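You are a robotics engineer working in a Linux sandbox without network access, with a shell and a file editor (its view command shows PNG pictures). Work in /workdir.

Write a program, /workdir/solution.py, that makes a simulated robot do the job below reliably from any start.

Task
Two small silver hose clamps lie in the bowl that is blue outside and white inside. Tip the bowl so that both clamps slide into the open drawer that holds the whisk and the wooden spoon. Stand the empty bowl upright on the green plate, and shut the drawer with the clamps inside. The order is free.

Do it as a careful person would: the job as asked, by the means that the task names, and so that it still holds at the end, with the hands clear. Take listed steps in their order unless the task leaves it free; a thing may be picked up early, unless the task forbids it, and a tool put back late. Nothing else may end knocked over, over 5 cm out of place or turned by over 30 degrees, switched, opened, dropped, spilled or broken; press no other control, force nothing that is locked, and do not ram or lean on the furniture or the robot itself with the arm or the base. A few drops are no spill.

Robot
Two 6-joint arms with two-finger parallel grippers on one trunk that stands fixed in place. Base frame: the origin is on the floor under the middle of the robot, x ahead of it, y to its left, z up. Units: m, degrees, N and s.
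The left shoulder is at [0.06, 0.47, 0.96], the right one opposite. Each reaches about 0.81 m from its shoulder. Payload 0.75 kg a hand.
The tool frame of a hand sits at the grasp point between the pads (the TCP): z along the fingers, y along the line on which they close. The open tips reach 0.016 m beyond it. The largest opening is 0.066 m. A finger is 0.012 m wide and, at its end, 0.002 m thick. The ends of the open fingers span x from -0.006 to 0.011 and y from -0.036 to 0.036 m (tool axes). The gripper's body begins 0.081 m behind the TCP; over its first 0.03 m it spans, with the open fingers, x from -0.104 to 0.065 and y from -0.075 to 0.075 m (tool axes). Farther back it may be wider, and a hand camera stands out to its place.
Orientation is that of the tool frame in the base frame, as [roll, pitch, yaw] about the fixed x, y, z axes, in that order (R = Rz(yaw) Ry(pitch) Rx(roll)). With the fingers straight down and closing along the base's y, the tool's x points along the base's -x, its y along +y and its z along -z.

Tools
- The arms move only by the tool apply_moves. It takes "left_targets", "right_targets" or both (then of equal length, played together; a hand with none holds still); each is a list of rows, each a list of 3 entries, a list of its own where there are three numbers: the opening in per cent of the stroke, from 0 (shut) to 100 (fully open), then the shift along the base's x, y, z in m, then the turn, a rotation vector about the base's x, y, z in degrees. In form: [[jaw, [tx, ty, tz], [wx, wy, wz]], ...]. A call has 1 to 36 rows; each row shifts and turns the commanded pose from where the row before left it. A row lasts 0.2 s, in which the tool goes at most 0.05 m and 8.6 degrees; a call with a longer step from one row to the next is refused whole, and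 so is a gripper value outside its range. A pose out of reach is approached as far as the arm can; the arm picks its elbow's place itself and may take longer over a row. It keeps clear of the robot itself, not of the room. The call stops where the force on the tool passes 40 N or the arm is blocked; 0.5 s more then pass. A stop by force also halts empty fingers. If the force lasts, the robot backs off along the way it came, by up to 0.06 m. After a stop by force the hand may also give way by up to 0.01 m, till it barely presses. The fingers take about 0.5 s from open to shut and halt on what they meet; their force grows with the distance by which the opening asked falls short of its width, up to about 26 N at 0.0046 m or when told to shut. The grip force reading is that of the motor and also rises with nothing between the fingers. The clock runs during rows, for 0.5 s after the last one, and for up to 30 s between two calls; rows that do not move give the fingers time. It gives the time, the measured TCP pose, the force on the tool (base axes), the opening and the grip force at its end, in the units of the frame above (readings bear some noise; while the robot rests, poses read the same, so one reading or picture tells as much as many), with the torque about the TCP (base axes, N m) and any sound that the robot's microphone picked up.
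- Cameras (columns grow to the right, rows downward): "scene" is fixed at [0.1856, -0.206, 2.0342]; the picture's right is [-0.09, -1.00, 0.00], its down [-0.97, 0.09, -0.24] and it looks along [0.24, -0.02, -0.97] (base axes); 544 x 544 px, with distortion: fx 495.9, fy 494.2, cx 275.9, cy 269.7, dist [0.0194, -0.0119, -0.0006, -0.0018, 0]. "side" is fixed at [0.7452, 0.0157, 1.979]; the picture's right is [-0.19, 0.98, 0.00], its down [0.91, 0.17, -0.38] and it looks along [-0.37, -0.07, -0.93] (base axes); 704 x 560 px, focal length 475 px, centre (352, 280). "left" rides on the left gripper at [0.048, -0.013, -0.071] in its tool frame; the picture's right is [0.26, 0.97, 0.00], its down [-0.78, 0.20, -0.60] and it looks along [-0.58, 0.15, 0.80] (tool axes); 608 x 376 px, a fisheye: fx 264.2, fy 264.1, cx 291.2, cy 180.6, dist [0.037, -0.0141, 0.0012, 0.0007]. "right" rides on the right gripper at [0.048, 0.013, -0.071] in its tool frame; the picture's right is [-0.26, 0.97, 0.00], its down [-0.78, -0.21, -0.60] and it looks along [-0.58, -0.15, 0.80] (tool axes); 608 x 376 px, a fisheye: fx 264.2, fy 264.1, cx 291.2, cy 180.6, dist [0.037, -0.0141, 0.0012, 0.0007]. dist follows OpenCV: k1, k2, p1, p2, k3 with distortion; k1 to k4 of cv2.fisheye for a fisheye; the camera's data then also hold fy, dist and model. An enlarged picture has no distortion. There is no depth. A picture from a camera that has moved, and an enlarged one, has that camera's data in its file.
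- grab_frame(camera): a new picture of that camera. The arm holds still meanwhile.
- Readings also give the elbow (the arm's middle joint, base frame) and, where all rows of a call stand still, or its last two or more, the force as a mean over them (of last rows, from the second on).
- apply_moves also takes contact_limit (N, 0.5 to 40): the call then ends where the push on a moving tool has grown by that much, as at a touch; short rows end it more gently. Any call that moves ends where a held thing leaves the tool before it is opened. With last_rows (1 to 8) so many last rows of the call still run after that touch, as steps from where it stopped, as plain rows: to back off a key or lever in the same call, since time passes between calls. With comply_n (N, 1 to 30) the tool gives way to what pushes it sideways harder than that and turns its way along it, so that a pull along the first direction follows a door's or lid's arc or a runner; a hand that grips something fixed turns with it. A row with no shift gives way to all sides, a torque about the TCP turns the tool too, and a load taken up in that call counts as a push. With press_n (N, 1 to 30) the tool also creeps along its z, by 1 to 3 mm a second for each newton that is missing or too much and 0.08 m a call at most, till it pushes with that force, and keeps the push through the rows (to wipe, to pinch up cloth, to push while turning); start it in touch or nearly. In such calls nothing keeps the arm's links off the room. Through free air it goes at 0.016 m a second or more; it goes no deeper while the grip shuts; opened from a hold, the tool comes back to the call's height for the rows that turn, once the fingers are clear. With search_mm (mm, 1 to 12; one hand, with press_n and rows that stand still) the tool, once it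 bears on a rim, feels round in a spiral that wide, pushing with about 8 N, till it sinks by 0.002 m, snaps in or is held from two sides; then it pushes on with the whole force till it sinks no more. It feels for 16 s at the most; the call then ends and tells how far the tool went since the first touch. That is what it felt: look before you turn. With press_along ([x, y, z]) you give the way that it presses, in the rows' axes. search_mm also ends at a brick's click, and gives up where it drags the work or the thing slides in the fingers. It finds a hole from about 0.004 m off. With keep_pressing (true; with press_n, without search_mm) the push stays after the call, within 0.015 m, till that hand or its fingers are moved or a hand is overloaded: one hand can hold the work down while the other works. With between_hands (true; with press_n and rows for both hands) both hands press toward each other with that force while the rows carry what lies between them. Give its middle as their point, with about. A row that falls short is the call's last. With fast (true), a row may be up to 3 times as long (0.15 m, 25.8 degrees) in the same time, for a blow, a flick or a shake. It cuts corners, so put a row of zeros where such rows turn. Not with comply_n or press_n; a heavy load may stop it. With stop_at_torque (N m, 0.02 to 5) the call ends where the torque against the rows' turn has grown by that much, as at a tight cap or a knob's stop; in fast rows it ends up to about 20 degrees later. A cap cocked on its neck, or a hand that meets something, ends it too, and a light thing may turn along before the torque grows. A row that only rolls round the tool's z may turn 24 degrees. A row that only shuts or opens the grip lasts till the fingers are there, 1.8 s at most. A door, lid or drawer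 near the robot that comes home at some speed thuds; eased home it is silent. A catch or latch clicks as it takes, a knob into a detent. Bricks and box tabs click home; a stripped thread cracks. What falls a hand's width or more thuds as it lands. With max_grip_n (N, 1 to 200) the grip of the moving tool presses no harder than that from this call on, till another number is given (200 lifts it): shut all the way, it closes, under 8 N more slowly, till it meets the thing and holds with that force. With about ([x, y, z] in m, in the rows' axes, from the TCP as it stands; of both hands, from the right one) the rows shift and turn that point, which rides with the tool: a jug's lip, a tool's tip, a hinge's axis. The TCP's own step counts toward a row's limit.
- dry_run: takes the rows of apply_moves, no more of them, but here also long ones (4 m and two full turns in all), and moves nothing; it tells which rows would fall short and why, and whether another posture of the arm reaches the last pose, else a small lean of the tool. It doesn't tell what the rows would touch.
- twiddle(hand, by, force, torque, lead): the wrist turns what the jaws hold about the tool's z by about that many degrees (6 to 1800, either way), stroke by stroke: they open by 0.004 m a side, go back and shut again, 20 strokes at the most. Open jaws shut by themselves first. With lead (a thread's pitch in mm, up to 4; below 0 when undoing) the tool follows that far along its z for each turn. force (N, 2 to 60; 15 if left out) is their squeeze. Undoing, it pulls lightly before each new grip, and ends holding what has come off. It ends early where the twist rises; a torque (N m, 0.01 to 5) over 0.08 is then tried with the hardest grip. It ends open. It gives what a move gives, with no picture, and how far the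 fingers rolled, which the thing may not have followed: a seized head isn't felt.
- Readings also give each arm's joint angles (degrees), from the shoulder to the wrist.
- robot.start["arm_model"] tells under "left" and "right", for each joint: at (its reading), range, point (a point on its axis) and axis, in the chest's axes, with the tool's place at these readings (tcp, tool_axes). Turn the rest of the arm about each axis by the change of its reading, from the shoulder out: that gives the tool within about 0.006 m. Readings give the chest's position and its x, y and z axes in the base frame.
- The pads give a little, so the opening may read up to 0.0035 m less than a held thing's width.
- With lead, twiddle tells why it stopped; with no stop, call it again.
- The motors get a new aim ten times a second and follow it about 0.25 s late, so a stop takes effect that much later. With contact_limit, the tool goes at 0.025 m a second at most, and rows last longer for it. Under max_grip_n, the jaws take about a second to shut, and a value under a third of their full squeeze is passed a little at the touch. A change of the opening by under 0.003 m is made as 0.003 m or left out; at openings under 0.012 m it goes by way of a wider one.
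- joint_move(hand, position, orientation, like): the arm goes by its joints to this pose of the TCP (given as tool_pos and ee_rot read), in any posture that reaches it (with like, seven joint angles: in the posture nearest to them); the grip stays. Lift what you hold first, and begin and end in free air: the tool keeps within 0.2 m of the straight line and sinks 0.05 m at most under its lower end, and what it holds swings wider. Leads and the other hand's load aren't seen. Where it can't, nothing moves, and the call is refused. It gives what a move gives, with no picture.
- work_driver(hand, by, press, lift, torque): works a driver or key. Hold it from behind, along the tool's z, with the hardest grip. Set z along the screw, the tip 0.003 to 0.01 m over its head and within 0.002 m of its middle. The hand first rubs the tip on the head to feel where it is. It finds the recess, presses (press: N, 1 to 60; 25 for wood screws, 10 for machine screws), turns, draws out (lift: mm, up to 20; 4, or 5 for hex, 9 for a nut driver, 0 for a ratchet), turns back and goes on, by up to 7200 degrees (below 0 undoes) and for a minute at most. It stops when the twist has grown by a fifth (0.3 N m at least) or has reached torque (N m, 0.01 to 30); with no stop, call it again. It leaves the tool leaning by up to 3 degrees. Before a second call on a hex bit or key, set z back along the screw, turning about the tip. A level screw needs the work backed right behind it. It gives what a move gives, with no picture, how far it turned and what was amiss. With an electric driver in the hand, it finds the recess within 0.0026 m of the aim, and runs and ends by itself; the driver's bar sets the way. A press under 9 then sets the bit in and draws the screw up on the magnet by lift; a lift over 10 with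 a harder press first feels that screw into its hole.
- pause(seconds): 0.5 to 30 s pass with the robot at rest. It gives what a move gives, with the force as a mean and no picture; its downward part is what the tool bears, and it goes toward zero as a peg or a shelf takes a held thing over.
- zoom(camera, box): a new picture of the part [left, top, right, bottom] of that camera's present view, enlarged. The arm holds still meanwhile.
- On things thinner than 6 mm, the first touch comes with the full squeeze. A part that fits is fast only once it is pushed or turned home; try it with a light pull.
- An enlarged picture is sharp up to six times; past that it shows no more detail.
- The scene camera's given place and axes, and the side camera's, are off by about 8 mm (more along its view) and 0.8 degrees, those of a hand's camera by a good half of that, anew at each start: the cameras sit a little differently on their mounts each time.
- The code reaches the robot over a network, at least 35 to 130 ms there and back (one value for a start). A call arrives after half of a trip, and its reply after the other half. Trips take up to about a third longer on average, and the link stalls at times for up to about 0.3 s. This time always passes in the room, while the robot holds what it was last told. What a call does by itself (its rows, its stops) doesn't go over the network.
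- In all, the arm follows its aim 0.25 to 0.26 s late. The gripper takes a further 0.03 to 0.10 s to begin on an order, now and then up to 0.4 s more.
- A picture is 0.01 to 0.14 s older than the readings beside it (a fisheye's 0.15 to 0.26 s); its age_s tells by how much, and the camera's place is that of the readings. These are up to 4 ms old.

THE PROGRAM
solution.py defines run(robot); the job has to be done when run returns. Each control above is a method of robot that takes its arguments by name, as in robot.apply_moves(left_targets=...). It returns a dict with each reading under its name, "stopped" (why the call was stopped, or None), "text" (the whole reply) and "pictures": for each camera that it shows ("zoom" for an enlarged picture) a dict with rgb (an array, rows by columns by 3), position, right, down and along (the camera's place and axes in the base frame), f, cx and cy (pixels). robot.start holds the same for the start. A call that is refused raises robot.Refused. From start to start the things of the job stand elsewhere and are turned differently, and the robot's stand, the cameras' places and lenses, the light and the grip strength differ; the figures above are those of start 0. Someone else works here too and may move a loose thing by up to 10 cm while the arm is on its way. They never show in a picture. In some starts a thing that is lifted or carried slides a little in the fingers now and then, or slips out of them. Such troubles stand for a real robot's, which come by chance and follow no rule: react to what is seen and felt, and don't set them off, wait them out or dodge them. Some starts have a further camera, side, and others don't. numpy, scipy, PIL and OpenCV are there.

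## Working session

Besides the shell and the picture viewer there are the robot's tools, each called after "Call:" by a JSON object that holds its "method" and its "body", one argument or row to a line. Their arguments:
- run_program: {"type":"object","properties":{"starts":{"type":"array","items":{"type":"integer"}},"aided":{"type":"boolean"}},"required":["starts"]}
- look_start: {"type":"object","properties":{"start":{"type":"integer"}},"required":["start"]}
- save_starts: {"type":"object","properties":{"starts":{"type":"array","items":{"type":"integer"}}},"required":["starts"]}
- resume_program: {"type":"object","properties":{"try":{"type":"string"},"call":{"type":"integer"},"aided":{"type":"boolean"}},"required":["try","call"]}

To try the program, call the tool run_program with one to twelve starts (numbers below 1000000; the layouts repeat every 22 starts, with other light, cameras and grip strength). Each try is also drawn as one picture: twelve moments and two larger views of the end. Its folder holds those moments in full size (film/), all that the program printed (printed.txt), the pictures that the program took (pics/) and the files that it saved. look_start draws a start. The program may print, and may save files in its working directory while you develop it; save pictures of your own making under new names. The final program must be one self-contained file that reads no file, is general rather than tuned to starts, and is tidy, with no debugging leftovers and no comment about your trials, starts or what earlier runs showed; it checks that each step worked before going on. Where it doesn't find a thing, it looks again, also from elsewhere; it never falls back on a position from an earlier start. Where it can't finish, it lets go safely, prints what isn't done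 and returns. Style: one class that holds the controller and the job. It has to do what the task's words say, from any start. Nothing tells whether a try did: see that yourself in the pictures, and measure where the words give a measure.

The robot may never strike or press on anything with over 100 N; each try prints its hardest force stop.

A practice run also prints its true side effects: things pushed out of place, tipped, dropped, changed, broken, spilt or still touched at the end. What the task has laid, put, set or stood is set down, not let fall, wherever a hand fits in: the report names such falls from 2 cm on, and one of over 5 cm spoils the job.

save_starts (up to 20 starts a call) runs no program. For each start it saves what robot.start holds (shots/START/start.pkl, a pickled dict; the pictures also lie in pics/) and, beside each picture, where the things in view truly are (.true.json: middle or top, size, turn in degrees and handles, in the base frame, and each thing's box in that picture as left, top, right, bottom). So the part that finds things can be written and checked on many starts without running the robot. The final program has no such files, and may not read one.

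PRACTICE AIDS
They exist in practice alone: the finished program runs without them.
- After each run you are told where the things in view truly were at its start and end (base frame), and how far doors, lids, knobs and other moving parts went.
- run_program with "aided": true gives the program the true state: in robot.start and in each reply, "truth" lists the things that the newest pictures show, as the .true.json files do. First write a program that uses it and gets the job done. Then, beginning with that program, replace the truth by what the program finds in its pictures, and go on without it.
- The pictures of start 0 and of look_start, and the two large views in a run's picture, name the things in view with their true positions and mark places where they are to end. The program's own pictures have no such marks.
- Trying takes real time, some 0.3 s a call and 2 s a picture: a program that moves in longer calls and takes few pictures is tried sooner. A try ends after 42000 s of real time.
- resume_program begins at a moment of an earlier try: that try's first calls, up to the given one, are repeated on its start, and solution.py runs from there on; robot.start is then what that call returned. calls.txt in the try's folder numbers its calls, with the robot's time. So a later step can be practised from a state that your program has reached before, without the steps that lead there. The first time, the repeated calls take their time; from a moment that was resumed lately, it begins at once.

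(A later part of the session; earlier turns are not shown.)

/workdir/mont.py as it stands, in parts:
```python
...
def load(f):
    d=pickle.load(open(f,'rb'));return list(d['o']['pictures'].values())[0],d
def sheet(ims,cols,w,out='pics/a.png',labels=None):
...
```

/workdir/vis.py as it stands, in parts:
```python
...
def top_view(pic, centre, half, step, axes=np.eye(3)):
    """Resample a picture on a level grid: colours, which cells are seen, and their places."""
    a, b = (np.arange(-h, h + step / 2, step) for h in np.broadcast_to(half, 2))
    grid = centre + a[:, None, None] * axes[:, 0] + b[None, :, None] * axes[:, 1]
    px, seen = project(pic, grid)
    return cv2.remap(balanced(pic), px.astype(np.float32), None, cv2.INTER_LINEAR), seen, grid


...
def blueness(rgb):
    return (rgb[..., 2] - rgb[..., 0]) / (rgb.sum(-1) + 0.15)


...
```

```bash
cd /workdir && ls && cat exp2.py
```

```text
cam.py
exp1.py
exp2.py
exp3.py
kin.py
mont.py
pics
plan1.py
plan2.py
prof.py
r2.py
r3.py
rect.py
runs
shots
solution.py
start0
summ.py
t1.py
tr.py
vis.py
import numpy as np, pickle
from scipy.spatial.transform import Rotation as Rot
np.set_printoptions(precision=3,suppress=True,linewidth=160)
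Z=np.array([0,0,1.])
def rv(v): return Rot.from_rotvec(v).as_matrix()
def frame(z,y):
    z=np.array(z,float);z/=np.linalg.norm(z);y=np.array(y,float);y-=z*(y@z);y/=np.linalg.norm(y)
    return np.c_[np.cross(y,z),y,z]
def bowlR(yaw,tilt): return rv([0,0,yaw])@rv([0,tilt,0])
class C:
    def __init__(s,robot):
        s.r=robot;s.last=robot.start;s.jaw=100;s.n=0;s.cmd=s.pose()
    def pose(s): return np.array(s.last['right_tool_pos']),Rot.from_euler('xyz',s.last['right_ee_rot'],degrees=True).as_matrix()
    def T(s,n): return [t for t in s.last['truth'] if t['name']==n]
    def path(s,poses,v=0.03,w=6,tag='',**k):
        rows=[];p0,R0=s.cmd
        for p,R in poses:
            d=np.array(p)-p0;r=np.degrees(Rot.from_matrix(R@R0.T).as_rotvec())
            n=int(max(1,np.ceil(np.linalg.norm(d)/v),np.ceil(np.linalg.norm(r)/w)))
            rows+=[[s.jaw,(d/n).tolist(),(r/n).tolist()]]*n;p0,R0=np.array(p),R
        for i in range(0,len(rows),36):
            s.last=s.r.apply_moves(right_targets=rows[i:i+36],**k)
            if s.last['stopped']:break
        p1,R1=s.pose();L=s.last
        s.cmd=s.pose() if L['stopped'] else (p0,R0)
        print(tag,L['clock'],p0,'err',p1-p0,np.round(np.degrees(Rot.from_matrix(R1@R0.T).as_rotvec()),1),L['stopped'],np.round(L['right_joint angles']).astype(int)[[0,1,3,4,5,6]],L['right_wrist_force'],L['right_finger_gap'],L['right_gripper_force'],[l for l in L['text'].split('\n') if not l.startswith(('left','right_','chest','clock','right joints'))])
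        print('    ',[(*t['centre'],t.get('tilt',t.get('now'))) for t in L['truth'] if t['name'] in('cereal bowl','hose clamp','utensil drawer') and 'centre' in t])
        if L['stopped'] or 'out of reach' in L['text'] or np.linalg.norm(p1-p0)>.09: raise Halt()
    def go(s,p,R,**k): s.path([(p,R)],**k)
    def transit(s,p,R,**k):
        a,b=coords(*s.cmd),coords(p,R);n=int(max(abs(a-b)*[1.3,4,4,1,1,1])/.09)+2
        s.path([place(a+(b-a)*t) for t in np.linspace(0,1,n)[1:]],w=8,v=.04,**k)
    def settle(s,p,R,n=2):
        for _ in range(n):
            p1,R1=s.pose()
            if np.linalg.norm(p-p1)<.003:break
            s.go(s.cmd[0]+p-p1,R@R1.T@s.cmd[1],tag='settle')
    def pic(s,c):
        o=s.r.grab_frame(camera=c);s.save(o,c);return o
    def save(s,o,c):
        pickle.dump(dict(o=dict(o),last={k:v for k,v in s.last.items() if k!='pictures'}),open(f'x{s.n:02d}_{c}.pkl','wb'));s.n+=1
def unit(v): v=np.asarray(v,float);return v/np.linalg.norm(v)
def rv(v): return Rot.from_rotvec(v).as_matrix()
def frame(z,y):
    z=unit(z);y=unit(np.array(y,float)-z*(np.dot(y,z)));return np.c_[np.cross(y,z),y,z]
def bowlR(yaw,tilt): return rv([0,0,yaw])@rv([0,tilt,0])
S=np.array([.06,-.47,.96]);L1=.3058;L2=.3
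def ik(p,R):
    W=p-.2*R[:,2];d=W-S;D=np.linalg.norm(d);h=unit(d*[1,1,0]);side=np.cross(Z,h)
    el=np.arcsin(d[2]/D)+np.arccos(min(1,(L1**2+D*D-L2**2)/(2*L1*D)))
    E=S+L1*(h*np.cos(el)+Z*np.sin(el));f=unit(W-E);z=R[:,2];a=unit(np.cross(f,z))
    q4=np.arctan2(np.cross(side,a)@f,side@a);q5=np.arccos(f@z);q6=np.arctan2(np.cross(a,R[:,1])@z,a@R[:,1])
    return D,np.degrees([np.pi/2-el,q4,q5,q6]),E,W
BODY=np.array([[x,y,z] for x in(-.104,-.05,0,.065) for y in(-.075,0,.075) for z in(-.081,-.111) if not(x<-.06 and y)]+[[-.104,y,z] for y in(-.025,.025) for z in(-.081,-.14)])
def boxd(P,lo,hi): return np.linalg.norm(np.maximum(0,np.maximum(lo-P,P-hi)),axis=1)
def clear(p,R,K,f,bowl=None,push=False):
    D,q,E,W=ik(p,R)
    P=np.vstack([p+BODY@R.T,[W,W+.06*R[:,2]],[W+(E-W)*k for k in(.2,.4,.6)]]);r=np.r_[np.zeros(len(BODY)),.05,.05,.04,.035,.035]
    if bowl is not None: P=np.vstack([P,bowl]);r=np.r_[r,np.zeros(len(bowl))]
    O,A=K;Q=(P-O)@A
    B={'top':([0,-9,-.04],[9,9,0]),'cab':([.022,-9,-9],[9,9,0]),'front':([f,-.242,-.25],[f+.02,.242,-.084]),'handle':([f-.042,-.085,-.175],[f,.085,-.157]),'wr':([f,-.213,-.23],[0,-.195,-.105]),'wl':([f,.195,-.23],[0,.213,-.105]),'in':([f,-.2,-.23],[0,.2,-.148])}
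    o={k:(boxd(Q,*map(np.array,b))-r).min() for k,b in B.items()}
    o['base']=(boxd(P,np.array([-.2,-.6,.78]),np.array([.2,.6,.835]))-r).min()
    k=min(o,key=o.get);return D,q,o[k],k
u=unit([1,-1,0]);v=unit([1,1,0])
def kitchen(H): return np.array([H[0],H[1],.914])+u*(.562-.169),np.c_[u,v,Z]
al=np.radians(23);gp=np.array([-.071,0,-.012]);gR=frame([np.sin(al),0,-np.cos(al)],[1,0,0])
hand=lambda b,yaw,t=0:(b+bowlR(yaw,t)@gp,bowlR(yaw,t)@gR)
BW=np.array([[r*np.cos(a),r*np.sin(a),z] for r,z in((.075,0),(.068,-.026),(.052,-.048),(.034,-.068)) for a in np.arange(12)*np.pi/6])
def wrist(h): return h[0]-.2*h[1][:,2]
def pourpath(B,K,f,lu,lv,dl,lz,reach=.53):
    O,A=K;D=O+A@[f+lu,lv,0];a0=np.arctan2(*(B-S)[1::-1]);aD=np.arctan2(*(D-S)[1::-1]);a1=aD+np.radians(180-dl)
    out=[]
    for th in np.arange(50,126,5):
        D[2]=lz(th);t=np.radians(th);c=D-bowlR(a1,t)@[.075,0,0];W=wrist(hand(c,a1,t))-S
        ex=np.linalg.norm(W[:2])-np.sqrt(reach**2-W[2]**2)
        if ex>0:c=c-unit(W*[1,1,0])*ex
        out.append((c,a1,t))
    W0=wrist(hand(B+Z*.055,a0));W1=wrist(hand(*out[0]));sw=[]
    for k in np.linspace(0,1,26)[:-1]:
        yw=a0+(a1-a0)*k;t=out[0][2]*k**3;W=W0+(W1-W0)*[k,k,k**3];sw.append((W-wrist(hand(np.zeros(3),yw,t)),yw,t))
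    return sw,out

def coords(p,R):
    D,q,E,W=ik(p,R);d=W-S;return np.r_[np.arctan2(d[1],d[0]),np.hypot(d[0],d[1]),d[2],np.radians(q[1:])]
def place(c):
    h=np.array([np.cos(c[0]),np.sin(c[0]),0]);W=S+h*c[1]+Z*c[2];D=np.hypot(c[1],c[2])
    el=np.arcsin(c[2]/D)+np.arccos(min(1,(L1**2+D*D-L2**2)/(2*L1*D)))
    f=unit(W-S-L1*(h*np.cos(el)+Z*np.sin(el)));a=rv(f*c[3])@np.cross(Z,h);z=rv(a*c[4])@f;R=frame(z,rv(z*c[5])@a)
    return W+.2*z,R
class Halt(Exception):pass
def run(robot):
    try: job(robot)
    except Halt: print('halt')
def job(robot):
    c=C(robot)
    def getB():
        B=np.array(c.T('cereal bowl')[0]['centre']);B[2]=.982;return B
    B=getB();P=np.array(c.T('side plate')[0]['centre'])
    H=np.array([t for t in c.T('utensil drawer') if 'handles' in t][0]['handles'][0]);K=kitchen(H);f=.022-.38
    c.transit(np.array([.22,-.66,1.15]),frame(-Z,[0,1,0]),tag='aside');c.pic('scene')
    a0=np.arctan2(*(B-S)[1::-1]);r=bowlR(a0,0)[:,0]
    c.transit(*hand(B+Z*.1-r*.07,a0),tag='look');c.pic('right')
    for i in range(3):
        B=getB();a0=np.arctan2(*(B-S)[1::-1]);r=bowlR(a0,0)[:,0]
        c.go(*hand(B+Z*.055-r*.02,a0),tag='pre');c.pic('right')
        if np.linalg.norm(getB()-B)<.005:break
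        print('BOWL MOVED',getB()-B)
    c.go(*hand(B,a0),v=.015,tag='down');c.settle(*hand(B,a0),n=1);c.pic('right')
    c.jaw=0;c.go(*c.cmd,tag='shut');h0=c.pose()[0][2];c.pic('right')
    c.go(*hand(B+Z*.06,a0),v=.012,tag='lift');c.pic('right')
    sw,out=pourpath(B,K,f,.21,.02,27,lambda th:np.interp(th,[50,80,100,125],[.87,.815,.815,.87]))
    c.path([hand(*b) for b in sw+out[:1]],w=7,tag='swing');c.pic('right')
    c.path([hand(*b) for b in out[1:7]],w=5.1,tag='t80');c.pic('right')
    for i in(8,10,12):
        c.path([hand(*b) for b in out[i-1:i+1]],w=2.6,tag=f't{50+5*i}')
    c.pic('right');c.pic('scene')
    c.path([hand(b[0]+Z*.04*min(1,i/3),*b[1:]) for i,b in enumerate(out[11::-1])],w=7,tag='back');c.pic('right');c.pic('scene')
    for i in range(3):
        P=np.array(c.T('side plate')[0]['centre']) if i else P
        aP=np.arctan2(*(P-S)[1::-1]);Q=P.copy();Q[2]=.982+.008
        if i==0:
            sw,_=pourpath(Q,K,f,.21,.02,27,lambda th:np.interp(th,[50,80,100,125],[.87,.815,.815,.87]))
            c.path([hand(b[0]+Z*.04*(1-i/24),*b[1:]) for i,b in enumerate(sw[::-1])],w=7,tag='overplate')
        else: c.go(*hand(Q+Z*.055,aP),tag='overplate')
        c.pic('right');c.pic('scene')
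        P2=min((np.array(t['centre']) for t in c.T('side plate')),key=lambda x:np.linalg.norm(x-P))
        if np.linalg.norm(P2-P)<.005:break
        print('PLATE MOVED',P2-P)
    c.go(*hand(Q+Z*.02,aP),v=.01,tag='low');c.pic('right')
    for dz in(0,-.012): c.go(*hand(Q+Z*dz,aP),v=.004,tag='set')
    c.jaw=55;c.go(*c.cmd,tag='open');c.pic('right')
    c.go(*hand(Q+Z*.06-bowlR(aP,0)[:,0]*.02,aP),v=.015,tag='up');c.jaw=100;c.go(*hand(Q+Z*.09-bowlR(aP,0)[:,0]*.04,aP),tag='up');c.pic('right');c.pic('scene')
    def push(uu,dz=0):
        k=np.clip((uu-f)/(-.03-f),0,1);tip=K[0]+K[1]@[uu,-.11,-.122+dz];pit=np.radians(12+56*k)
        for b in np.radians(np.arange(0,60,1)):
            z=(u*np.sin(pit)-Z*np.cos(pit))*np.cos(b)+v*np.sin(b);R=frame(z,-v);p=tip-.016*z
            if ik(p,R)[0]<.53:break
        return p,R
    c.transit(*push(f-.035,.2),tag='p0');c.pic('right');c.pic('scene')
    c.go(*push(f-.035,.08),tag='p0');c.pic('right')
    c.jaw=0;c.go(*push(f-.035),v=.02,tag='p1');c.pic('right')
    c.path([push(x) for x in np.arange(f-.02,f+.04,.01)],tag='push')
    c.path([push(x) for x in np.arange(f+.05,-.15,.015)],tag='push');c.pic('right');c.pic('scene')
    c.path([push(x) for x in np.arange(-.14,-.03,.015)],tag='push');c.pic('right')
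    for x in np.arange(-.01,.075,.015):
        c.go(*push(x),v=.005,tag='home');p,R=c.pose();print('  tip',(p+.016*R[:,2]-K[0])@K[1])
        if 'click' in c.last['text'] or (c.cmd[0]-p)@u>.04:break
    c.pic('right')
    c.jaw=100;c.go(*push(-.04),v=.02,tag='off');c.pic('right')
    c.go(*push(-.12,.05),v=.02,tag='off');c.pic('right')
    c.go(*push(-.2,.25),tag='off');c.pic('right');c.pic('scene')
```

```bash
cd /workdir && cat vis.py && cat t1.py && cat tr.py && cat mont.py && cat cam.py
```

```text
import cv2
import numpy as np
from scipy.spatial.transform import Rotation

UP = np.array([0.0, 0.0, 1.0])
WORKTOP = 0.914
BOWL_RADIUS, BOWL_HEIGHT = 0.074, 0.068
PLATE_RADIUS, PLATE_HEIGHT = 0.099, 0.019
FRONT_WIDTH, FRONT_THICK, FRONT_TOP = 0.48, 0.02, -0.084


def project(pic, points):
    """Pixel places of base-frame points, and which of them the picture shows."""
    q = (points - pic["position"]) @ np.array([pic["right"], pic["down"], pic["along"]]).T
    x, y, z = np.moveaxis(q, -1, 0)
    r = np.hypot(x, y) + 1e-9
    angle = np.arctan2(r, z)
    k = pic.get("dist")
    if pic.get("model") == "fisheye":
        gain = angle * np.polyval([*k[::-1], 1], angle ** 2) / r
        x, y = x * gain, y * gain
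    else:
        x, y = x / np.maximum(z, 1e-3), y / np.maximum(z, 1e-3)
        if k is not None:
            r2 = np.minimum(x * x + y * y, 1.5)
            gain = np.polyval([k[4], k[1], k[0], 1], r2)
            x, y = (x * gain + 2 * k[2] * x * y + k[3] * (r2 + 2 * x * x),
                    y * gain + 2 * k[3] * x * y + k[2] * (r2 + 2 * y * y))
    px = np.stack([x * pic["f"] + pic["cx"], y * pic.get("fy", pic["f"]) + pic["cy"]], -1)
    size = np.array(pic["rgb"].shape[1::-1])
    return px, np.all((px > 1) & (px < size - 2), -1) & (angle < 1.08)


def balanced(pic):
    """The picture's colours, scaled so that its bright parts are white (1, 1, 1)."""
    rgb = pic["rgb"].astype(np.float32)
    level = rgb.min(2)
    low, high = np.percentile(level, [80, 97])
    return rgb / np.maximum(np.median(rgb[(level >= low) & (level <= high)], axis=0), 30)


def top_view(pic, centre, half, step, axes=np.eye(3)):
    """Resample a picture on a level grid: colours, which cells are seen, and their places."""
    a, b = (np.arange(-h, h + step / 2, step) for h in np.broadcast_to(half, 2))
    grid = centre + a[:, None, None] * axes[:, 0] + b[None, :, None] * axes[:, 1]
    px, seen = project(pic, grid)
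    return cv2.remap(balanced(pic), px.astype(np.float32), None, cv2.INTER_LINEAR), seen, grid


def blur(image, sigma):
    return cv2.GaussianBlur(image.astype(np.float32), (0, 0), sigma)


def blueness(rgb):
    return (rgb[..., 2] - rgb[..., 0]) / (rgb.sum(-1) + 0.15)


def greenness(rgb):
    return (rgb[..., 1] - np.maximum(rgb[..., 0], rgb[..., 2])) / (rgb.sum(-1) + 0.15)


def outline(mask, usable, grid, sigma):
    """Cells on a mask's border, with their places and their unit normals into the mask."""
    border = mask & ~cv2.erode(mask.astype(np.uint8), np.ones((3, 3))).astype(bool) & usable
    normals = np.stack(np.gradient(blur(mask, sigma)), -1)[border]
    normals /= np.linalg.norm(normals, axis=1, keepdims=True) + 1e-9
    return grid[border][:, :2], normals


def fit_circle(points, inward, radius, slack):
    """Middle of the circle of this radius that most points lie on, and the degrees of it seen."""
    if len(points) < 20:
        return None, 0
    votes = (points + radius * inward)[::len(points) // 600 + 1]
    near = np.linalg.norm(votes[:, None] - votes, axis=2) < 0.012
    centre = votes[near[near.sum(1).argmax()]].mean(0)
    for limit in slack * np.array([4, 3, 2, 1.5, 1, 1]):
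        distance = np.linalg.norm(centre - points, axis=1) + 1e-9
        ray = (centre - points) / distance[:, None]
        on = (np.abs(distance - radius) < limit) & (np.sum(ray * inward, 1) > 0.9)
        if on.sum() < 20:
            return None, 0
        centre = centre - np.linalg.lstsq(ray[on], distance[on] - radius, rcond=0.02)[0]
    sectors = np.histogram(np.arctan2(ray[on, 1], ray[on, 0]), 36, (-np.pi, np.pi))[0]
    return centre, 10 * np.sum(sectors >= 3)


def find_edge(pic):
    """The worktop's front edge: a point on it and the level direction into the worktop."""
    rgb, seen, grid = top_view(pic, np.array([0.5, 0, WORKTOP]), (0.7, 1.1), 0.004)
    white = (blur(rgb.min(-1), 1) > 0.7) & seen
    white = cv2.morphologyEx(white.astype(np.uint8), cv2.MORPH_OPEN, np.ones((7, 7))) > 0
    points, normals = outline(white, blur(seen, 3) > 0.99, grid, 3)
    best = np.zeros(len(points), bool)
    for angle in np.radians(np.arange(-90, 90, 0.5)):
        way = np.array([np.cos(angle), np.sin(angle)])
        facing, offset = normals @ way > 0.95, points @ way
        counts, steps = np.histogram(offset[facing], 80, (0.1, 0.9))
        on = facing & (np.abs(offset - steps[np.convolve(counts, [1, 1]).argmax()]) < 0.01)
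        if on.sum() > best.sum():
            best = on
    if best.sum() < 120:
        return None
    middle = points[best].mean(0)
    way = np.linalg.svd(points[best] - middle, full_matrices=False)[2][1]
    return np.r_[middle, WORKTOP], np.r_[way * np.sign(way @ middle), 0]


def front_evidence(pic, centre, half, axes):
    """Per cell, how much it looks like the border from the drawer's blue front to its wood."""
    rgb, seen, grid = top_view(pic, centre, half, 0.002, axes)
    tint = blur(blueness(rgb), 1)
    blue = np.clip(tint / 0.08, 0, 1) * seen
    wood = np.clip(-tint / 0.05, 0, 1) * (rgb[..., 0] > 0.25) * seen
    before = np.mean([np.roll(blue, n, 0) for n in range(1, 8)], 0)
    behind = np.mean([np.roll(wood, -n, 0) for n in range(1, 20)], 0)
    return before * behind, blue, grid


def find_front(pic, point, axes):
    """The middle of the top outer edge of the open drawer's front."""
    centre = point + axes @ [-0.26, -point @ axes[:, 1], FRONT_TOP]
    evidence, blue, grid = front_evidence(pic, centre, (0.22, 1.0), axes)
    cells = int(FRONT_WIDTH / 0.002)
    score = cv2.blur(evidence, (cells - 40, 1), borderType=cv2.BORDER_CONSTANT)
    row, col = np.unravel_index(score.argmax(), score.shape)
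    if score[row, col] < 0.3:
        return None
    bar = np.convolve(blue[max(row - 8, 0):row + 1].mean(0) - 0.3, np.ones(cells), "same")
    bar[np.abs(np.arange(len(bar)) - col) > 50] = -np.inf
    return grid[row, bar.argmax()] - FRONT_THICK * axes[:, 0], score[row,col]


def find_plate(pic, near, half):
    """The middle of the green plate, at the worktop's height."""
    rgb, seen, grid = top_view(pic, np.r_[near[:2], WORKTOP + PLATE_HEIGHT], half, 0.002)
    tint = blur(greenness(rgb), 0.7)
    hidden = ~seen | ((tint < 0.04) & ((rgb.max(-1) < 0.2) | (blueness(rgb) > 0.08)))
    points, normals = outline((tint > 0.1) & seen, blur(hidden, 1.5) < 0.1, grid, 3)
    centre, arc = fit_circle(points, normals, PLATE_RADIUS, 0.004)
    return (np.r_[centre, WORKTOP],arc) if arc >= 60 else None


def guess_bowls(pic, near, half):
    """The likeliest places of a thin blue ring of the bowl's size, best first."""
    step = 0.002
    rgb, seen, grid = top_view(pic, np.r_[near[:2], WORKTOP + BOWL_HEIGHT], half, step)
    tint = blur(blueness(rgb), 0.7)
    line = np.clip(tint - cv2.medianBlur(tint, 5) * 0 - blur(tint, 4), -0.015, 0.015) * seen
    radius = np.hypot(*np.mgrid[-45:46, -45:46]) * step
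    ring = np.exp(-((radius - BOWL_RADIUS - 0.001) / 0.003) ** 2)
    score = cv2.filter2D(line, -1, ring / ring.sum()) * (blur(rgb.min(-1), 15) > 0.4)
    peaks = (score == cv2.dilate(score, np.ones((41, 41)))) & (score > 0.001)
    return grid[peaks][np.argsort(-score[peaks])[:4]], -np.sort(-score[peaks])[:4]


def find_bowl(pic, near, half):
    """The middle of the bowl's rim, from the line where its white inside meets the blue."""
    rgb, seen, grid = top_view(pic, np.r_[near[:2], WORKTOP + BOWL_HEIGHT], half, 0.0007)
    blue = (blur(blueness(rgb), 0.7) > 0.07) & seen
    points, normals = outline(~blue, seen, grid, 1.5)
    return points,normals
from tr import *;from vis import *
import sys,time
np.set_printoptions(precision=3,suppress=True,linewidth=170)
u=np.array([1,-1,0])/2**.5;v=np.array([1,1,0])/2**.5
R=[]
for s in range(40):
  T=truth(s);st=start(s);H=np.array(T['drawer']['handles'][0]);B=np.array(T['cereal bowl']['centre']);P=np.array(T['side plate']['centre'])
  for c in('scene','side'):
    p=st['pictures'][c];t0=time.time();e=find_edge(p)
    if e is None: print(s,c,'no edge');continue
    A=np.c_[e[1],np.cross(UP,e[1]),UP];ang=np.degrees(np.arctan2(e[1][1],e[1][0]))+45
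    f=find_front(p,e[0],A);pl=find_plate(p,[.6,0],(.5,1));g,sc=guess_bowls(p,[.6,0],(.5,1))
    if f is None: print(s,c,'no front',ang);continue
    O=f[0]+A[:,0]*((e[0]-f[0])@A[:,0])
    d=np.linalg.norm((g-B)[:,:2],axis=1);i=d.argmin() if len(d) else 0
    r=[ang,(O-H)@u-.393,(f[0]-H)@u-.035,(f[0]-H)@v,f[1],(O-f[0])@u,*((pl[0]-P)[:2] if pl else[9,9]),pl[1] if pl else 0,i,d[i],sc[i]*100,sc[1-min(i,1)]*100 if len(sc)>1 else 0];R.append(r)
    if abs(ang)>2 or max(map(abs,r[1:4]))>.035 or r[4]<.5 or max(map(abs,r[6:8]))>.035 or i>0 or d[i]>.045: print(s,c,np.array(r))
R=np.array(R);print(len(R),time.time()-t0);print(np.median(R,0));print(1.48*np.median(abs(R-np.median(R,0)),0));print(R.min(0));print(R.max(0))
import json,pickle,numpy as np,glob
def truth(s):
    T={}
    for c in ['side','left','right','scene']:
        try: j=json.load(open(f'/workdir/shots/{s}/pics/000_{c}.true.json'))
        except FileNotFoundError: continue
        cl=[]
        for t in j['things']:
            n=t['name']
            if n=='utensil drawer': n='dfloor' if 'top' in t else 'drawer'
            if n=='hose clamp': cl.append(t); continue
            T[n]=t
        if len(cl)>=len(T.get('clamps',[])): T['clamps']=cl
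    return T
def start(s): return pickle.load(open(f'/workdir/shots/{s}/start.pkl','rb'))
import sys,pickle,glob,numpy as np,cv2
def load(f):
    d=pickle.load(open(f,'rb'));return list(d['o']['pictures'].values())[0],d
def sheet(ims,cols,w,out='pics/a.png',labels=None):
    t=[]
    for i,a in enumerate(ims):
        a=cv2.resize(np.ascontiguousarray(a),(w,int(a.shape[0]*w/a.shape[1])),interpolation=cv2.INTER_AREA)
        if labels: cv2.putText(a,str(labels[i]),(4,14),0,.45,(255,0,0),1)
        t.append(a)
    rows=[]
    for i in range(0,len(t),cols):
        r=t[i:i+cols];h=max(a.shape[0] for a in r);R=np.zeros((h,w*cols,3),np.uint8)
        for j,a in enumerate(r):R[:a.shape[0],j*w:(j+1)*w]=a
        rows.append(R)
    cv2.imwrite(out,np.vstack(rows)[...,::-1])
if __name__=='__main__':
    r=sys.argv[1];ims=[];L=[]
    for n in sys.argv[4:]:
        f=glob.glob(f'{r}/x{int(n):02d}_*.pkl')[0];ims.append(load(f)[0]['rgb']);L.append(n)
    sheet(ims,int(sys.argv[2]),int(sys.argv[3]),labels=L)
import numpy as np, cv2
class Cam:
    def __init__(s,p):
        s.rgb=p.get('rgb'); s.pos=np.array(p['position'],float)
        A=np.array([p['right'],p['down'],p['along']],float); U,_,V=np.linalg.svd(A); s.A=U@V
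        s.f=np.array([p['f'],p.get('fy',p['f'])],float); s.c=np.array([p['cx'],p['cy']],float)
        s.d=np.array(p['dist'],float) if p.get('dist') is not None else None
        s.fish=p.get('model')=='fisheye'
        s.K=np.array([[s.f[0],0,s.c[0]],[0,s.f[1],s.c[1]],[0,0,1]])
    def project(s,P):
        q=(np.asarray(P,float)-s.pos)@s.A.T
        if s.fish:
            r=np.hypot(q[...,0],q[...,1])+1e-12;t=np.arctan2(r,q[...,2]);k=s.d
            td=t*(1+k[0]*t**2+k[1]*t**4+k[2]*t**6+k[3]*t**8)
            xy=q[...,:2]*(td/r)[...,None]
        else:
            xy=q[...,:2]/q[...,2:]
            if s.d is not None:
                k1,k2,p1,p2,k3=s.d;x,y=xy[...,0],xy[...,1];r2=np.minimum(x*x+y*y,1.5);g=1+k1*r2+k2*r2**2+k3*r2**3
                xy=np.stack([x*g+2*p1*x*y+p2*(r2+2*x*x),y*g+p1*(r2+2*y*y)+2*p2*x*y],-1)
        return xy*s.f+s.c
    def rays(s,px):
        px=np.asarray(px,float).reshape(-1,2)
        if s.fish:
            xy=(px-s.c)/s.f;td=np.linalg.norm(xy,axis=1)+1e-12;t=td.copy();k=s.d
            for _ in range(8): t=td/(1+k[0]*t**2+k[1]*t**4+k[2]*t**6+k[3]*t**8)
            q=np.c_[xy*(np.sin(t)/td)[:,None],np.cos(t)]
        else:
            xy=cv2.undistortPoints(px[:,None],s.K,s.d)[:,0];q=np.c_[xy,np.ones(len(xy))];q/=np.linalg.norm(q,axis=1)[:,None]
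        return q@s.A
    def onz(s,px,z):
        r=s.rays(px);return s.pos+r*((z-s.pos[2])/r[:,2])[:,None]
```

```bash
cd /workdir && python3 mont.py runs/007_start1 4 450 0 1 2 3 4 5 12 13 14 15 16 17 18 19 20 29; cat exp3.py | tail -50
```

```text
        out.append((c,a1,t))
    W0=wrist(hand(B+Z*.055,a0));W1=wrist(hand(*out[0]));sw=[]
    for k in np.linspace(0,1,26)[:-1]:
        yw=a0+(a1-a0)*k;t=out[0][2]*k**3;W=W0+(W1-W0)*[k,k,k**3];sw.append((W-wrist(hand(np.zeros(3),yw,t)),yw,t))
    return sw,out

def coords(p,R):
    D,q,E,W=ik(p,R);d=W-S;return np.r_[np.arctan2(d[1],d[0]),np.hypot(d[0],d[1]),d[2],np.radians(q[1:])]
def place(c):
    h=np.array([np.cos(c[0]),np.sin(c[0]),0]);W=S+h*c[1]+Z*c[2];D=np.hypot(c[1],c[2])
    el=np.arcsin(c[2]/D)+np.arccos(min(1,(L1**2+D*D-L2**2)/(2*L1*D)))
    f=unit(W-S-L1*(h*np.cos(el)+Z*np.sin(el)));a=rv(f*c[3])@np.cross(Z,h);z=rv(a*c[4])@f;R=frame(z,rv(z*c[5])@a)
    return W+.2*z,R
class Halt(Exception):pass
def run(robot):
    try: job(robot)
    except Halt: print('halt')

def job(robot):
    c=C(robot);log=[]
    def rep(t):
        b=c.T('cereal bowl')[0];p,R=c.pose();q=(np.array(b['centre'])-p)@R*1000;L=c.last
        ht=np.degrees(np.arccos((R@gR.T)[2,2]))
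        print(f"{t} {L['clock']:.0f}s g{L['right_finger_gap']*1000:.1f} f{L['right_gripper_force']:.0f} q{q.round().astype(int)} t{b['tilt']}/{ht:.0f}",end=' | ')
    def getB():
        B=np.array(c.T('cereal bowl')[0]['centre']);B[2]=.982;return B
    B=getB();P=np.array(c.T('side plate')[0]['centre'])
    H=np.array([t for t in c.T('utensil drawer') if 'handles' in t][0]['handles'][0]);K=kitchen(H);f=.022-.38
    a0=np.arctan2(*(B-S)[1::-1]);r=bowlR(a0,0)[:,0]
    c.transit(*hand(B+Z*.1-r*.07,a0),tag='look');c.pic('right')
    for i in range(3):
        B=getB();a0=np.arctan2(*(B-S)[1::-1]);r=bowlR(a0,0)[:,0]
        c.go(*hand(B+Z*.065-r*.025,a0),tag='pre');c.pic('right')
        if np.linalg.norm(getB()-B)<.005:break
        print('BOWL MOVED',getB()-B)
    c.jaw=70
    c.go(*hand(B,a0),v=.015,tag='down');rep('down')
    c.jaw=0;c.go(*c.cmd,tag='shut');rep('shut');c.pic('right')
    c.go(*hand(B+Z*.07,a0),v=.012,tag='lift');rep('lift');c.pic('right')
    sw,out=pourpath(B+Z*.015,K,f,.21,.02,27,lambda th:np.interp(th,[50,80,100,125],[.88,.83,.83,.87]))
    al_=sw+out[:13]
    for i in range(0,len(al_),5):
        c.path([hand(*b) for b in al_[i:i+5]],w=8);rep('')
    c.pic('right')
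    al_=al_[::-1]
    for i in range(0,len(al_),8):
        c.path([hand(b[0]+Z*.02,*b[1:]) for b in al_[i:i+8]],w=8);rep('b')
    c.pic('right')
    c.go(*hand(B-Z*.005,a0),v=.01);rep('set');c.jaw=55;c.go(*c.cmd);rep('open')
    c.go(*hand(B+Z*.065-r*.025,a0))
```

View /workdir/pics/a.png

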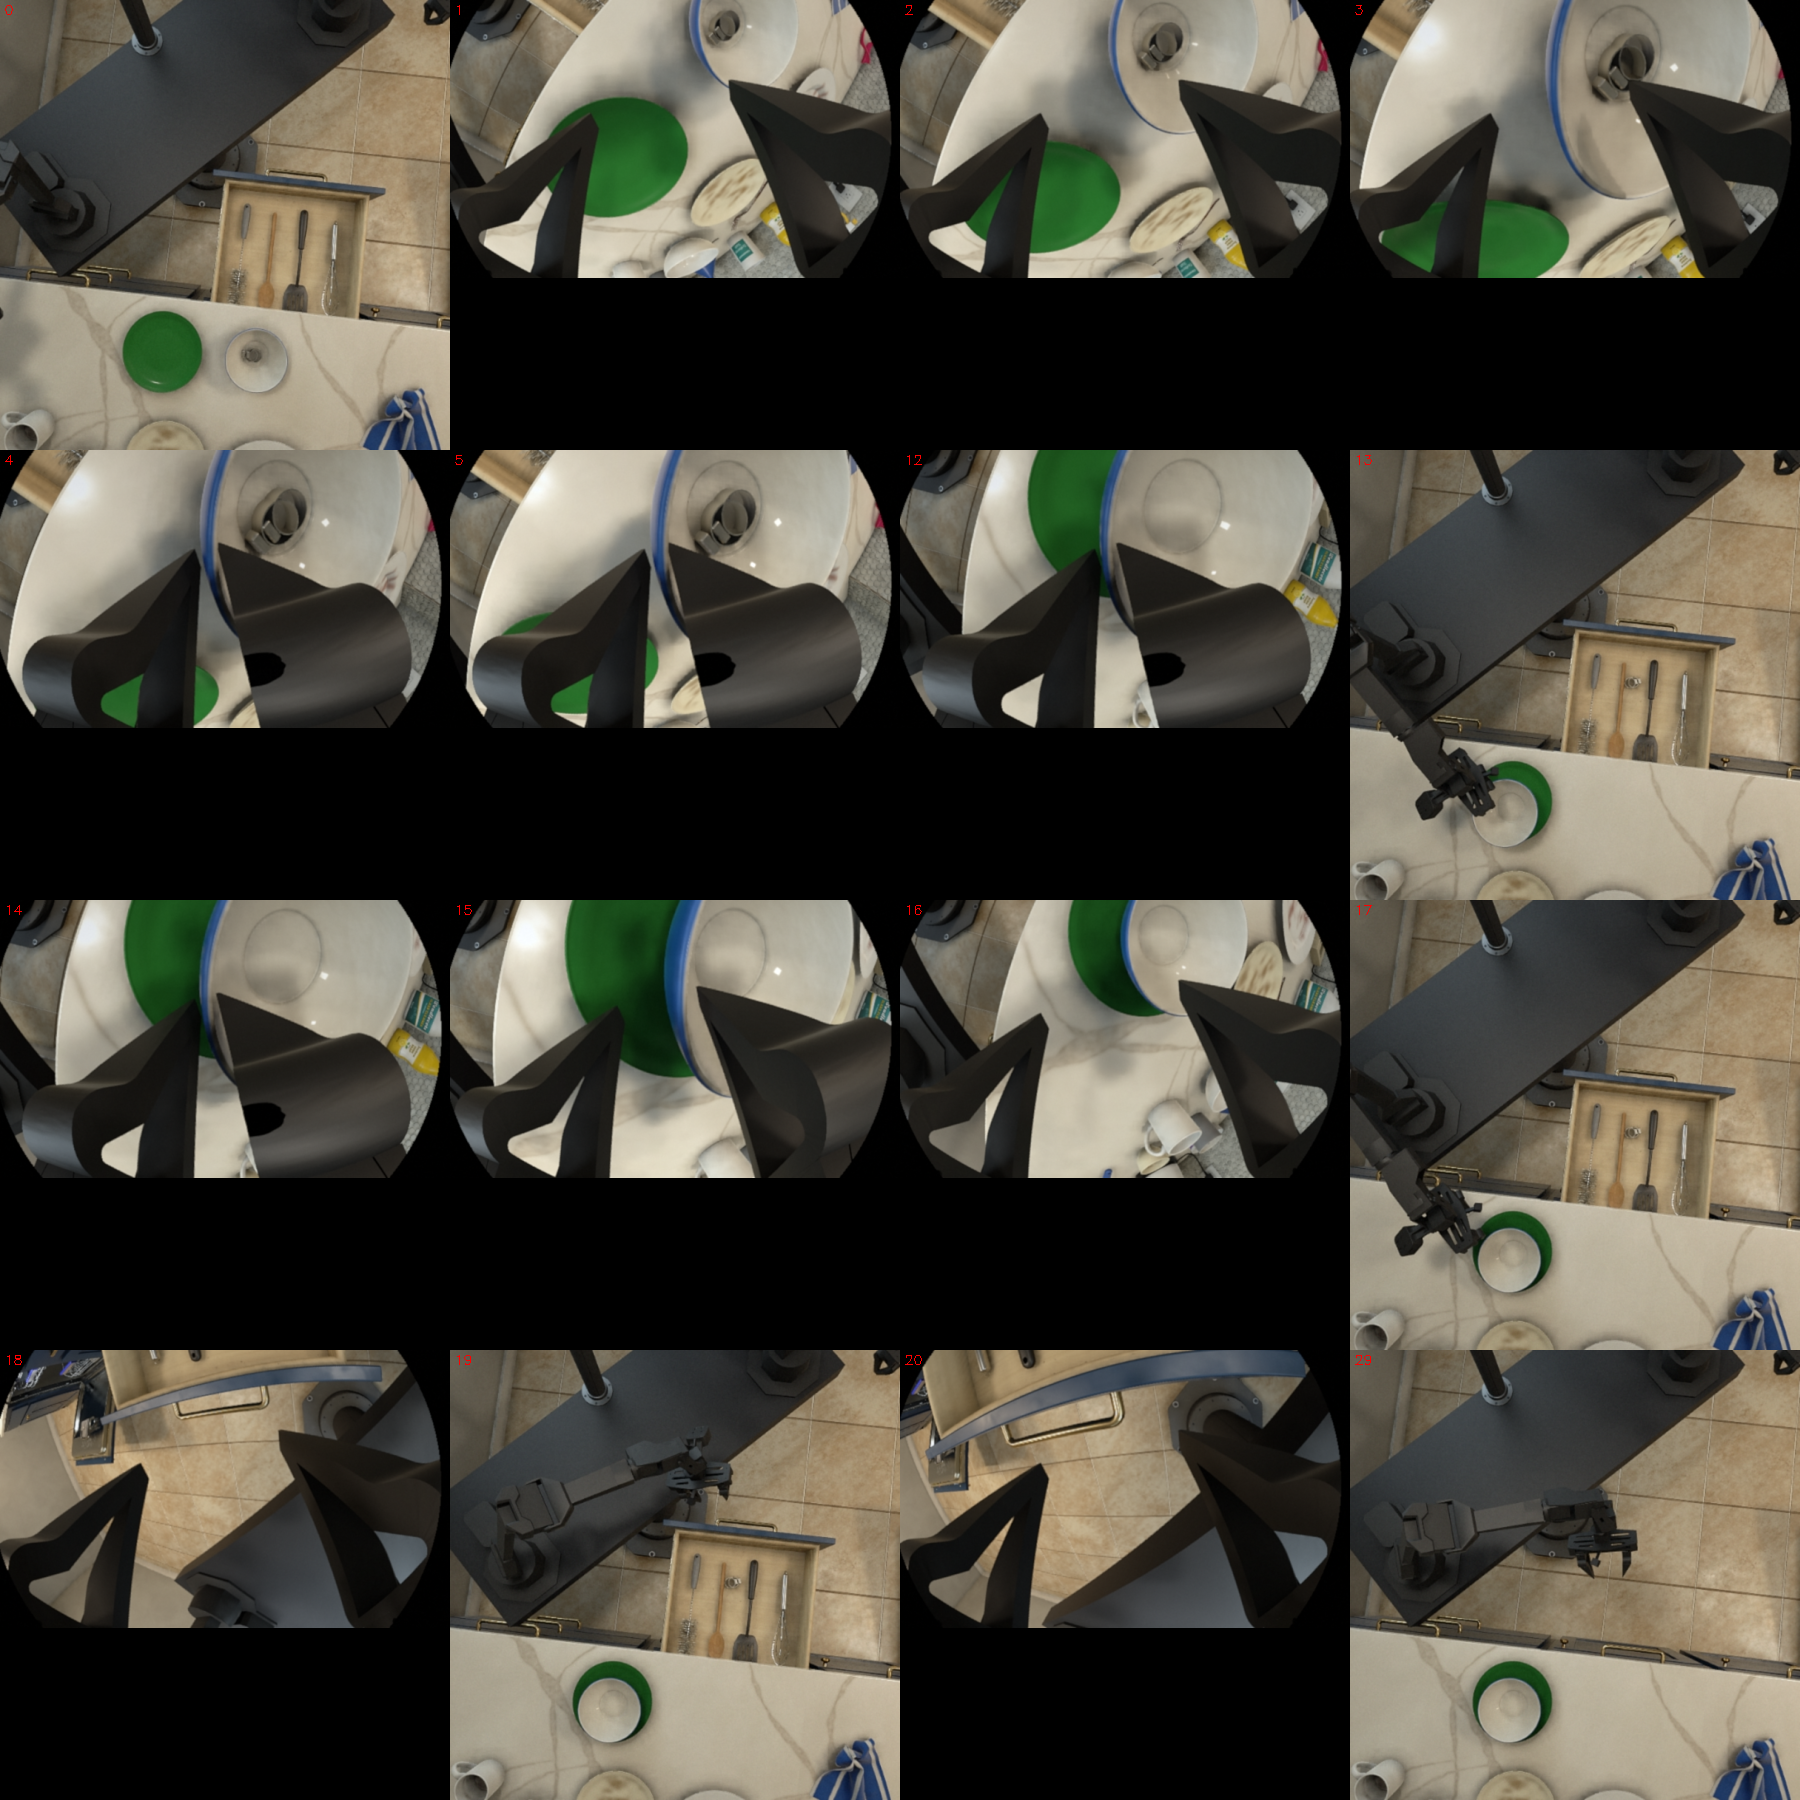

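```bash
cd /workdir && cat > t2.py <<'E'
from vis import *;from mont import *;import glob
ims=[];L=[]
fs=[f for r in sorted(glob.glob('runs/007_*'))[:4] for f in glob.glob(r+'/x0[12]_right.pkl')]+['runs/003_start0/x00_zoom.pkl']+glob.glob('runs/007_start1/x16*')+glob.glob('runs/007_start6/x16*')+glob.glob('runs/007_start6/x17*')
for f in fs:
    p,d=load(f)
    T=[t for t in d['last'].get('truth',[]) if t['name']=='cereal bowl']
    B=np.array(T[0]['centre'])
    rgb,seen,grid=top_view(p,np.r_[B[:2],.982],.12,.0007)
    a=(np.clip(rgb*.8,0,1)*255*seen[...,None]).astype(np.uint8).copy()
    b=np.clip(128+blueness(rgb)*800,0,255).astype(np.uint8);b=np.dstack([b]*3)
    c=a.shape[0]//2;cv2.circle(a,(c,c),int(.074/.0007),(255,0,0),1)
    ims+=[a,b];L+=[f[5:],'']
sheet(ims,6,300,labels=L)
E
python3 t2.py
```

```text
(no output)
```

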